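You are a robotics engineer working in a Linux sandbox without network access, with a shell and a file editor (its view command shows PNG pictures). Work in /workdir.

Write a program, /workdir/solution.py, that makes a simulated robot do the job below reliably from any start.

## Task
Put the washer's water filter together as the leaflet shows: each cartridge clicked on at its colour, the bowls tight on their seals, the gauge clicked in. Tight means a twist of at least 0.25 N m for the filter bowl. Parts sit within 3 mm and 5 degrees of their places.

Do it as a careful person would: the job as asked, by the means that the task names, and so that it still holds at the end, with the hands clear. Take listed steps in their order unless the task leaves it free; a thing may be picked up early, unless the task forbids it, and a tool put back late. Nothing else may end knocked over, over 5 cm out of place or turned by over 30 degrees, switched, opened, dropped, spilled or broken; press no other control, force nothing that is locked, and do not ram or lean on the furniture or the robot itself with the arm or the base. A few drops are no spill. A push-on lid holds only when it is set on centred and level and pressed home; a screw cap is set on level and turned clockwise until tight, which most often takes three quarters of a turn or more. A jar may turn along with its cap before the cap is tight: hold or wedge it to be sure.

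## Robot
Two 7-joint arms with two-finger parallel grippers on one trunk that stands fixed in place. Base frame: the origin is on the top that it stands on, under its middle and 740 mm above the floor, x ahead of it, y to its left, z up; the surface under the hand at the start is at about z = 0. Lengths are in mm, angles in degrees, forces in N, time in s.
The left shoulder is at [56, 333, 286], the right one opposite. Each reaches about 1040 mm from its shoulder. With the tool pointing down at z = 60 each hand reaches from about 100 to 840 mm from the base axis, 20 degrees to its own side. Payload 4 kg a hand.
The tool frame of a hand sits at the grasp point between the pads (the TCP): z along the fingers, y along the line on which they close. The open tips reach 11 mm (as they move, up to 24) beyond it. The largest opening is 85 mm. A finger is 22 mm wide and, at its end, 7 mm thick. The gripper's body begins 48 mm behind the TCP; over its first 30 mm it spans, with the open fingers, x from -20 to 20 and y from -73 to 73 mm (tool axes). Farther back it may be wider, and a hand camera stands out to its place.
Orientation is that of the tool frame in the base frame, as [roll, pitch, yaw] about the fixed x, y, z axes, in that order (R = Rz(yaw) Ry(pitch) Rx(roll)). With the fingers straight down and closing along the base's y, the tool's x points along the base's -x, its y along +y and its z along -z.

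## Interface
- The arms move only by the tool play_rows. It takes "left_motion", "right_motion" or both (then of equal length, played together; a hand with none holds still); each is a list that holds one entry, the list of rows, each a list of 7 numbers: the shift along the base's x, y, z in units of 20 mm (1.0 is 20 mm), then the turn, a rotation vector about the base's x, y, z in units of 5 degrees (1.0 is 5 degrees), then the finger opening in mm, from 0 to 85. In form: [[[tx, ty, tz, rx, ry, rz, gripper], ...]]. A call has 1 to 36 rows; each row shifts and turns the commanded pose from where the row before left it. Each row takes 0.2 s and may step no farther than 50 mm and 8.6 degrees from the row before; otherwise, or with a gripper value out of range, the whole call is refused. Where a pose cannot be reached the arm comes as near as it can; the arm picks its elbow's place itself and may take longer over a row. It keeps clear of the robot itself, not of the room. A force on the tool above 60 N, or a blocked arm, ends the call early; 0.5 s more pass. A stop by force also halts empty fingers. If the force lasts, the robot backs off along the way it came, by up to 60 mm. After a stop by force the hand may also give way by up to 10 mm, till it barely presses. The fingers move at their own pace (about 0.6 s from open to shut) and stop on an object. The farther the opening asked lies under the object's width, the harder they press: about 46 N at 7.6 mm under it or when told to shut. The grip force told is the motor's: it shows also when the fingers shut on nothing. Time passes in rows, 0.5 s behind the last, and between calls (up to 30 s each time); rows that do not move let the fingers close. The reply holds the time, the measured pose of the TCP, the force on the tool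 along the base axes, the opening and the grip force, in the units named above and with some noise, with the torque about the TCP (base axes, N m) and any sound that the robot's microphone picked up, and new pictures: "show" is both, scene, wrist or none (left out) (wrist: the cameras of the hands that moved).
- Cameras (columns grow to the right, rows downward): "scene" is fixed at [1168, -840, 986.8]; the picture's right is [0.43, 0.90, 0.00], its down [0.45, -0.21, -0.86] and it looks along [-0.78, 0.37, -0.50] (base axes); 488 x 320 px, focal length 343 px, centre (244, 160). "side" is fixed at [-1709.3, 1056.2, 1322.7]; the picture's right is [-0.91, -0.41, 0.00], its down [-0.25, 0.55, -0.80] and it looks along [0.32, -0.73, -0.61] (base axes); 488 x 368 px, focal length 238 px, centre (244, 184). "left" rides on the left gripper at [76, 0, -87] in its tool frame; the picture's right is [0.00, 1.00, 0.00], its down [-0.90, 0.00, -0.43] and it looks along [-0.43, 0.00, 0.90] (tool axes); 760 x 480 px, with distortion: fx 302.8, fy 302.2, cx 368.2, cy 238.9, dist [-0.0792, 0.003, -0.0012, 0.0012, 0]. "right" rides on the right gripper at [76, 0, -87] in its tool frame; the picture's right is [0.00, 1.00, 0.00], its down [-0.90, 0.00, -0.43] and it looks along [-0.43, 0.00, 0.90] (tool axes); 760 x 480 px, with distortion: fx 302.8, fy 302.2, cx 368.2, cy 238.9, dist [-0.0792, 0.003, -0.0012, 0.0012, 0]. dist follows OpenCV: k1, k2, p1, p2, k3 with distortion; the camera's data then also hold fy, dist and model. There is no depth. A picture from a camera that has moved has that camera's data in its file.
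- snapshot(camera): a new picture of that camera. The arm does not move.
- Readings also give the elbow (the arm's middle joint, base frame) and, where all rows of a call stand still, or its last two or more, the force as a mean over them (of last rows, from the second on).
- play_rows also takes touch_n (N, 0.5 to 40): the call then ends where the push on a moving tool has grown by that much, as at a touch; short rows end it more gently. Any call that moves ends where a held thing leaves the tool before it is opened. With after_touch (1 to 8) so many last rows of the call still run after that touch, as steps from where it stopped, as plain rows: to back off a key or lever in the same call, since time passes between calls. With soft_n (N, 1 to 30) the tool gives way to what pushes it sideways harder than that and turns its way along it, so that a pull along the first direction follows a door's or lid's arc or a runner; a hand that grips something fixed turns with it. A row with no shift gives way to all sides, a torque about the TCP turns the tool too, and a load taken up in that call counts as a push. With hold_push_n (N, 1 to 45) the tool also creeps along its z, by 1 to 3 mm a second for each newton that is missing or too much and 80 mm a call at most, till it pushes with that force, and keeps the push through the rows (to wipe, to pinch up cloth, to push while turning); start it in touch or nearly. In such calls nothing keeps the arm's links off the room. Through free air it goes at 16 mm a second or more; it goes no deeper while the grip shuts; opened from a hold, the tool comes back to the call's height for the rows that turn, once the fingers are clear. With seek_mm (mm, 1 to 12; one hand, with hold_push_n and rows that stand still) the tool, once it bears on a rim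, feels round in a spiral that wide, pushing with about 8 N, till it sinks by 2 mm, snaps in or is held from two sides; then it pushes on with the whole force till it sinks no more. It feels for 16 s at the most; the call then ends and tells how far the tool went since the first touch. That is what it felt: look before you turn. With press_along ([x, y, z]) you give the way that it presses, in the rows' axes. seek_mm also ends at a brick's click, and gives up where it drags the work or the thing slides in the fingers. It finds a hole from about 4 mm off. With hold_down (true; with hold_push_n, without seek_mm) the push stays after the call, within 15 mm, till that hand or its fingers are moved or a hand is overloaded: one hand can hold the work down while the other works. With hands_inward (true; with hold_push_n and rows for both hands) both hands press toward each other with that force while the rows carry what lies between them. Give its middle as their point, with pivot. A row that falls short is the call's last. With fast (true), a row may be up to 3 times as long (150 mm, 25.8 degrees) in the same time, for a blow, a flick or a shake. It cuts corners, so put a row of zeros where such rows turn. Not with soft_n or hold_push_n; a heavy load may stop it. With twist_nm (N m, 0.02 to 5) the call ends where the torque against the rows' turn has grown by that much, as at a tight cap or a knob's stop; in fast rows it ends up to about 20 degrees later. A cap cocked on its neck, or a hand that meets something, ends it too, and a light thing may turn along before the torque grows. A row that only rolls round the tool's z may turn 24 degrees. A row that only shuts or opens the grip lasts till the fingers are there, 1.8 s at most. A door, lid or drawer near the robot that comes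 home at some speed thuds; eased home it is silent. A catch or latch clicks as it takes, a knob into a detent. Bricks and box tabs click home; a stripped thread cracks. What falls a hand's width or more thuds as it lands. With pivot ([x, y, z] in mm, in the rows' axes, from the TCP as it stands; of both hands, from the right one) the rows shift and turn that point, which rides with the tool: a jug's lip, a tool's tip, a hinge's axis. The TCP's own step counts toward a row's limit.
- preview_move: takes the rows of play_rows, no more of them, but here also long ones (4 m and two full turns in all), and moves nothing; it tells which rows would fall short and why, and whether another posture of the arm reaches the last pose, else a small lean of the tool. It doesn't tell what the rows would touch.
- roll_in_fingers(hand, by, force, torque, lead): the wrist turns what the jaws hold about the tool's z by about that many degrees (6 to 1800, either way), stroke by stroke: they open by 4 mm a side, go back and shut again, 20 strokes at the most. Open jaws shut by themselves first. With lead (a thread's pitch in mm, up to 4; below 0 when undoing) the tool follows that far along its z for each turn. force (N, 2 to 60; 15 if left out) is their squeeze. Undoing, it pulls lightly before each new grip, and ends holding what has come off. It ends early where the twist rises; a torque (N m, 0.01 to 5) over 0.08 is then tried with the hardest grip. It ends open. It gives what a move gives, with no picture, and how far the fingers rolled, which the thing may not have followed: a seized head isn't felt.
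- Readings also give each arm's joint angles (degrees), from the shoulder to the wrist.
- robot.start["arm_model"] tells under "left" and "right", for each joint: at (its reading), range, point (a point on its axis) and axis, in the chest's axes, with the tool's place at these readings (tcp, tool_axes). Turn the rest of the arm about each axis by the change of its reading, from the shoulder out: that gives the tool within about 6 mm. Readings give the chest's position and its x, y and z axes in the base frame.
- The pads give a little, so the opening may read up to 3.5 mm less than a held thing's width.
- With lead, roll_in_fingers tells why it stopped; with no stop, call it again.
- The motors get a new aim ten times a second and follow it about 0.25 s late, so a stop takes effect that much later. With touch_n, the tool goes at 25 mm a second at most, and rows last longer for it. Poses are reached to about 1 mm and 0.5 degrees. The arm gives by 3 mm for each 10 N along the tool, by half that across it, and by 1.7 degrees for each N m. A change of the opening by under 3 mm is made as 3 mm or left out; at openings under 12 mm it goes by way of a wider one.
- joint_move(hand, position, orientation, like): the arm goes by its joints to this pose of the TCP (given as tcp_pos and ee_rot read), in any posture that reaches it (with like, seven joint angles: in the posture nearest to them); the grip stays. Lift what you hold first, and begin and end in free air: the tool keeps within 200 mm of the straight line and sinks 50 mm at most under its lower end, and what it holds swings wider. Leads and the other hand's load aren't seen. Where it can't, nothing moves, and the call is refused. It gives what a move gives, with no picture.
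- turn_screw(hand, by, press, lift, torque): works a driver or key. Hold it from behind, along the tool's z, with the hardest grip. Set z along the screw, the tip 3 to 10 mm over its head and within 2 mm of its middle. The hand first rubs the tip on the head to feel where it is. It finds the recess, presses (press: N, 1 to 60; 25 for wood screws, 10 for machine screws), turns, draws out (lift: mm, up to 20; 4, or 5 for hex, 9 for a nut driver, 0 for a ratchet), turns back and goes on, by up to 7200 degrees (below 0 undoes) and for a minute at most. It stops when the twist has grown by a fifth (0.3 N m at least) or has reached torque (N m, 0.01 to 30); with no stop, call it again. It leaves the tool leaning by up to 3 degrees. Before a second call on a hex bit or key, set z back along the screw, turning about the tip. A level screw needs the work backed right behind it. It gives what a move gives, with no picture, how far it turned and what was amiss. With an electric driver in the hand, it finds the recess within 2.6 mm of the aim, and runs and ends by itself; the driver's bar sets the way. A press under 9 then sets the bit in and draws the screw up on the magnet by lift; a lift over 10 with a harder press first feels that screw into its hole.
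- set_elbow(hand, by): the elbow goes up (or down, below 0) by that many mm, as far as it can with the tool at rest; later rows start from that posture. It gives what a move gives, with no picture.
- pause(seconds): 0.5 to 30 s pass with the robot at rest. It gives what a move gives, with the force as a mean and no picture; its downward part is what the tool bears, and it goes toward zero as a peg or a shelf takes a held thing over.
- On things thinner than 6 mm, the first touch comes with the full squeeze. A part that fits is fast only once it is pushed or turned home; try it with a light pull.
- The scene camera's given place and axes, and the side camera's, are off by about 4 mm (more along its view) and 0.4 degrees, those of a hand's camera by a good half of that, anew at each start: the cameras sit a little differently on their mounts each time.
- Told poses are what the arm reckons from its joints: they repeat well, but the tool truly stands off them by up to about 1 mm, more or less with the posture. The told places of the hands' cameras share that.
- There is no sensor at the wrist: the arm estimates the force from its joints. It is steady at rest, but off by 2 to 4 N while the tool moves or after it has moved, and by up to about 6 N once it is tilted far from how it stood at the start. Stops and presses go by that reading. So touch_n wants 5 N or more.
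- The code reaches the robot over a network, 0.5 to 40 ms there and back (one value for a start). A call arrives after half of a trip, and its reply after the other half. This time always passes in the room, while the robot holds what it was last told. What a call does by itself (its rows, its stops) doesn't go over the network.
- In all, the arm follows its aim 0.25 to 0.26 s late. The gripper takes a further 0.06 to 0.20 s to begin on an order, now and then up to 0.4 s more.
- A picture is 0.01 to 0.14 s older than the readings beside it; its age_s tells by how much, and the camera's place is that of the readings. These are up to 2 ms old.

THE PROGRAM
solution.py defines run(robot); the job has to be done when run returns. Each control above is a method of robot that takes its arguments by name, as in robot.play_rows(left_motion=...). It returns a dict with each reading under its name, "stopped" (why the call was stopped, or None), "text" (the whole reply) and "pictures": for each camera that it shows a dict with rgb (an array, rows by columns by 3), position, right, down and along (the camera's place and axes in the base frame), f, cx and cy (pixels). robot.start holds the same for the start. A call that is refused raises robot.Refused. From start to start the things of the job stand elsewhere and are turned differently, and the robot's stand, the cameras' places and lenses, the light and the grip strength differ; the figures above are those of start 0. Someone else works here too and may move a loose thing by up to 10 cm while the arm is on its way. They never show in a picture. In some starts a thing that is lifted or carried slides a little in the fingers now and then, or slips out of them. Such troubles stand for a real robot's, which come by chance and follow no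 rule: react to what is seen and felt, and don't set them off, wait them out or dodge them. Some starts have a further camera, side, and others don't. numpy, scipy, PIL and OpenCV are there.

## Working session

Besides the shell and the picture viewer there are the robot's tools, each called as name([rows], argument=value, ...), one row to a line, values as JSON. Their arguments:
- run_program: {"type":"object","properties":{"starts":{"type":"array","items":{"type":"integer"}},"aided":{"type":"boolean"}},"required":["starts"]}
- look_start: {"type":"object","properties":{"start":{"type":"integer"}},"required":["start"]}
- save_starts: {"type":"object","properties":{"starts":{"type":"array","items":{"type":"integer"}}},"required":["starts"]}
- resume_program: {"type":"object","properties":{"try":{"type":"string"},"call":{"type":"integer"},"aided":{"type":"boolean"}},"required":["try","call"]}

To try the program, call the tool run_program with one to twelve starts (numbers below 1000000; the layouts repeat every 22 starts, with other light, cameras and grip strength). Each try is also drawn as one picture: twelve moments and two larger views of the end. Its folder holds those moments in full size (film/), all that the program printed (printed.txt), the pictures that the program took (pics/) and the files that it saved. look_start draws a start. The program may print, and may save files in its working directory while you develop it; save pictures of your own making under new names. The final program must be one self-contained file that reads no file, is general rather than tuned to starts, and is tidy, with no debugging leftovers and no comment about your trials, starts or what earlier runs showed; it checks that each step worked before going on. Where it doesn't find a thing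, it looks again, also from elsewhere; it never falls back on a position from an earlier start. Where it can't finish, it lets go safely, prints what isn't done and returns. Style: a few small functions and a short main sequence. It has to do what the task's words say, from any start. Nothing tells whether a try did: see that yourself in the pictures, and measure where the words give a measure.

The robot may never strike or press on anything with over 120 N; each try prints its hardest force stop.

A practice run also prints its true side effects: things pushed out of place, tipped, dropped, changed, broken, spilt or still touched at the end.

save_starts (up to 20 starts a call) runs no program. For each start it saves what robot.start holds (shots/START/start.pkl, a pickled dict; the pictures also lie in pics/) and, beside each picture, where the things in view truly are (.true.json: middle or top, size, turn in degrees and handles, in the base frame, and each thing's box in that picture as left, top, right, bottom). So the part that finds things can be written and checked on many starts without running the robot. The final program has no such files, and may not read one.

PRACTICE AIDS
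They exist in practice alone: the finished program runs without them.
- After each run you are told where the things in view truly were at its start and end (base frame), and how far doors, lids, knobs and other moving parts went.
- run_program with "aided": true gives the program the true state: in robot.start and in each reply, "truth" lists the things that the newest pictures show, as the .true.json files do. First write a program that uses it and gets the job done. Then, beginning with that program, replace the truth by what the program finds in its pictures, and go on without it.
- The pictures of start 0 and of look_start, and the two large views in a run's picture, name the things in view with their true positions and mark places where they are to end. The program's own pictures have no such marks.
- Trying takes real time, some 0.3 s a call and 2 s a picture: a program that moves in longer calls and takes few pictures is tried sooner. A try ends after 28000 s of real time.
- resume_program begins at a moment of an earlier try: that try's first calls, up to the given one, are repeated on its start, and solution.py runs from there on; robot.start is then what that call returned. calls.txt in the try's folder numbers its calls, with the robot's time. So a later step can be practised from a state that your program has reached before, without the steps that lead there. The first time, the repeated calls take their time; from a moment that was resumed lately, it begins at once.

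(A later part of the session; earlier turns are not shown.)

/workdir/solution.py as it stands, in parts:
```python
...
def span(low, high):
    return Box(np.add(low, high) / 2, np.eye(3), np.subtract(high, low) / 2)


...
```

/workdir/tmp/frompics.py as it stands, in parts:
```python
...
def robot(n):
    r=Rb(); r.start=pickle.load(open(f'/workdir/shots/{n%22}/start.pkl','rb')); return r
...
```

```bash
cd /workdir; python3 - <<'E'
import re
L=[l.split() for l in open('/workdir/runs/046_start93/calls.txt')]
s=''.join(l[3][0] for l in L)
t=[float(l[1]) for l in L]
for m in re.finditer(r'sp{5,}',s):
    a,b=m.span()
    if a<470 or a>660: print(a+1, int(t[a]), [round(t[i]-t[i-1],1) for i in range(a+1,min(b,a+9))])
E
```

```text
125 350 [0.8, 0.7, 0.7, 1.1, 1.1, 1.5]
163 415 [0.8, 0.7, 1.1, 1.1, 1.5]
255 638 [3.4, 0.7, 2.6, 1.5, 12.1]
274 681 [0.7, 0.7, 1.4, 2.5, 7.2, 1.1, 1.5, 1.4]
284 699 [3.4, 2.3, 1.0, 2.1, 1.5, 0.7]
314 762 [0.8, 1.3, 2.5, 8.5, 1.3, 1.5, 1.6]
324 783 [3.4, 2.4, 1.0, 1.4, 1.5]
348 834 [0.8, 1.3, 2.5, 3.4, 1.3, 1.5]
359 853 [3.4, 2.6, 2.1, 1.5, 0.7]
387 905 [0.8, 1.3, 2.5, 16.7, 1.5, 1.5]
399 940 [3.4, 0.7, 2.1, 2.5, 0.7, 1.3, 9.5, 1.3]
680 1601 [0.8, 0.7, 0.7, 1.3, 2.6, 1.9, 1.5, 1.4]
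690 1614 [3.4, 0.7, 2.6, 2.1, 1.5, 0.8]
```

View /workdir/runs/046_start93/film.png

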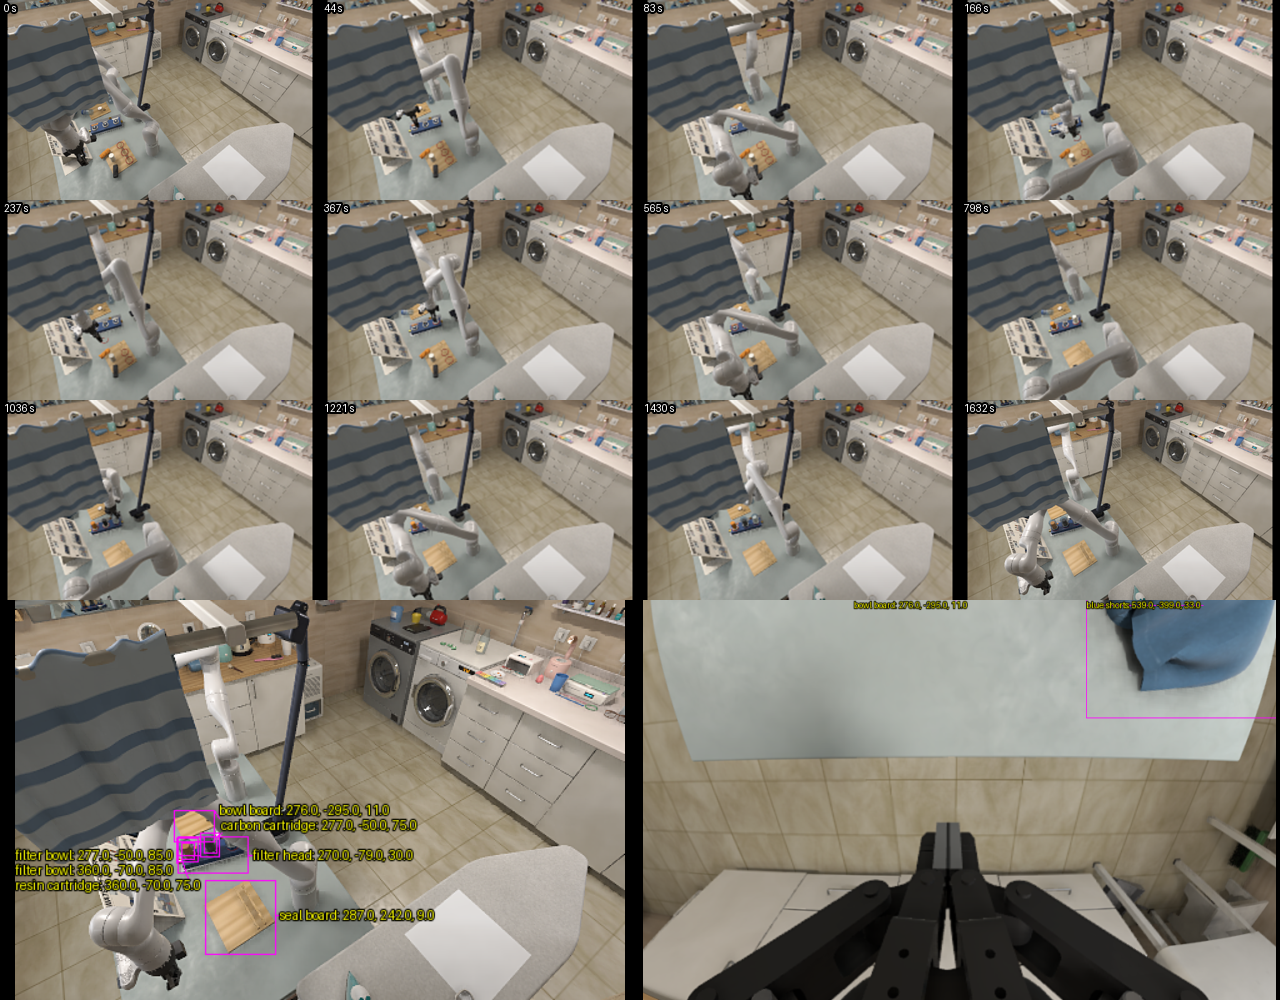

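```bash
cd /workdir && cat > solution.py <<'E'
def run(robot):
    print(robot.start.get('stopped'), '|', [l for l in robot.start['text'].split('\n') if not any(k in l for k in ('joint', 'chest', 'elbow', 'torque', 'ee_rot'))])
E
```

```text
(no output)
```

resume_program(try="046_start93", call=328)

```text
start 93: the program ran to its end; ended at 792 s after 0 calls; force stops 0; side effects: wf resin is still touched; picture: runs/047_start93/film.png
truly, at the start (base frame, mm): filter head middle [272.0, -81.0, 30.0], turned -11.0 degrees; seal ring middle [238.0, 311.0, 19.0], turned -87.0 degrees; seal ring middle [242.0, 239.0, 19.0], turned -87.0 degrees; seal ring middle [247.0, 167.0, 19.0], turned -87.0 degrees; sediment cartridge middle [332.0, 244.0, 47.0], turned -87.0 degrees; filter bowl middle [365.0, -276.0, 35.0], turned -98.0 degrees; carbon cartridge middle [349.0, 332.0, 24.0], turned 157.0 degrees; filter bowl middle [341.0, -377.0, 35.0], turned 16.0 degrees; resin cartridge middle [367.0, 172.0, 24.0], turned 108.0 degrees; filter bowl middle [144.0, -324.0, 27.0], turned -179.0 degrees; pressure gauge middle [261.0, -257.0, 25.0], turned -176.0 degrees; blue shorts middle [539.0, -399.0, 33.0], its own corners (two of the hem, then the upper outer ends) [[493.0, -389.0, 1.0], [502.0, -519.0, 1.0], [607.0, -517.0, 6.0], [632.0, -369.0, 2.0]], the middle of its top edge [559.0, -475.0, 1.0], 18% lying open; bowl board middle [276.0, -295.0, 11.0], turned -89.0 degrees; filter leaflet middle [570.0, -50.0, 133.0], turned -85.0 degrees; seal board middle [287.0, 242.0, 9.0], turned -87.0 degrees
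truly, at the end (base frame, mm): filter head middle [272.0, -81.0, 30.0], turned -11.0 degrees; seal ring middle [361.0, -68.0, 38.0], turned -89.0 degrees; seal ring middle [278.0, -52.0, 38.0], turned -32.0 degrees; seal ring middle [195.0, -34.0, 38.0], turned -81.0 degrees; sediment cartridge middle [195.0, -35.0, 75.0], turned -71.0 degrees; filter bowl middle [365.0, -276.0, 35.0], turned -98.0 degrees; carbon cartridge middle [349.0, 332.0, 24.0], turned 157.0 degrees; filter bowl middle [341.0, -377.0, 35.0], turned 16.0 degrees; resin cartridge middle [362.0, -68.0, 75.0], turned 170.0 degrees; filter bowl middle [144.0, -324.0, 27.0], turned -179.0 degrees; pressure gauge middle [261.0, -257.0, 25.0], turned -176.0 degrees; filter leaflet middle [570.0, -50.0, 133.0], turned -85.0 degrees; bowl board middle [276.0, -295.0, 11.0], turned -89.0 degrees; seal board middle [287.0, 242.0, 9.0], turned -87.0 degrees; folded red shorts middle [168.0, -58.0, -166.0], turned -89.0 degrees; folded green shorts middle [157.0, -63.0, -182.0], turned -91.0 degrees
None | ['time_s: 791.7', 'left_tcp_pos: [467.8, 555.9, 229.9]', 'left_contact_force: [-1.9, -2.0, -0.6]', 'left_mean force: [-1.94, -2.03, -0.54]', 'left_width: 0.0', 'left_gripper_force: 26.5', 'right_tcp_pos: [364.5, -67.1, 138.1]', 'right_contact_force: [-4.6, -6.1, 46.2]', 'right_mean force: [-2.95, -4.51, 34.39]', 'right_width: 0.0', 'right_gripper_force: 39.3', 'heard: snap']
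```

```bash
cd /workdir && cat src/*.py > solution.py && diff solution.py runs/046_start118/solution.py && echo "final build restored" && python3 -c "import solution" && grep -nE "open\(|pickle|truth|trial|runs/" solution.py | head; grep -n "#" solution.py | cut -c1-130
```

```text
final build restored
24:# ---------------------------------------------------------------- geometry
127:# ---------------------------------------------------------------- the things, each in its own frame
128:# A part's z axis points up when it is fitted. The head's origin lies on the table under its middle neck.
139:# Weights on log RGB that make a material brighter than what is around it; ANY takes every contrast.
307:# ---------------------------------------------------------------- measuring in pictures
433:# ---------------------------------------------------------------- finding things
641:# ---------------------------------------------------------------- the robot's body
787:# ---------------------------------------------------------------- moving an arm
968:# ---------------------------------------------------------------- choosing grasps and postures
1102:# ---------------------------------------------------------------- the scene
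1293:# ---------------------------------------------------------------- what to take next, and how
1427:# ---------------------------------------------------------------- handling the parts
1717:# ---------------------------------------------------------------- the job
```

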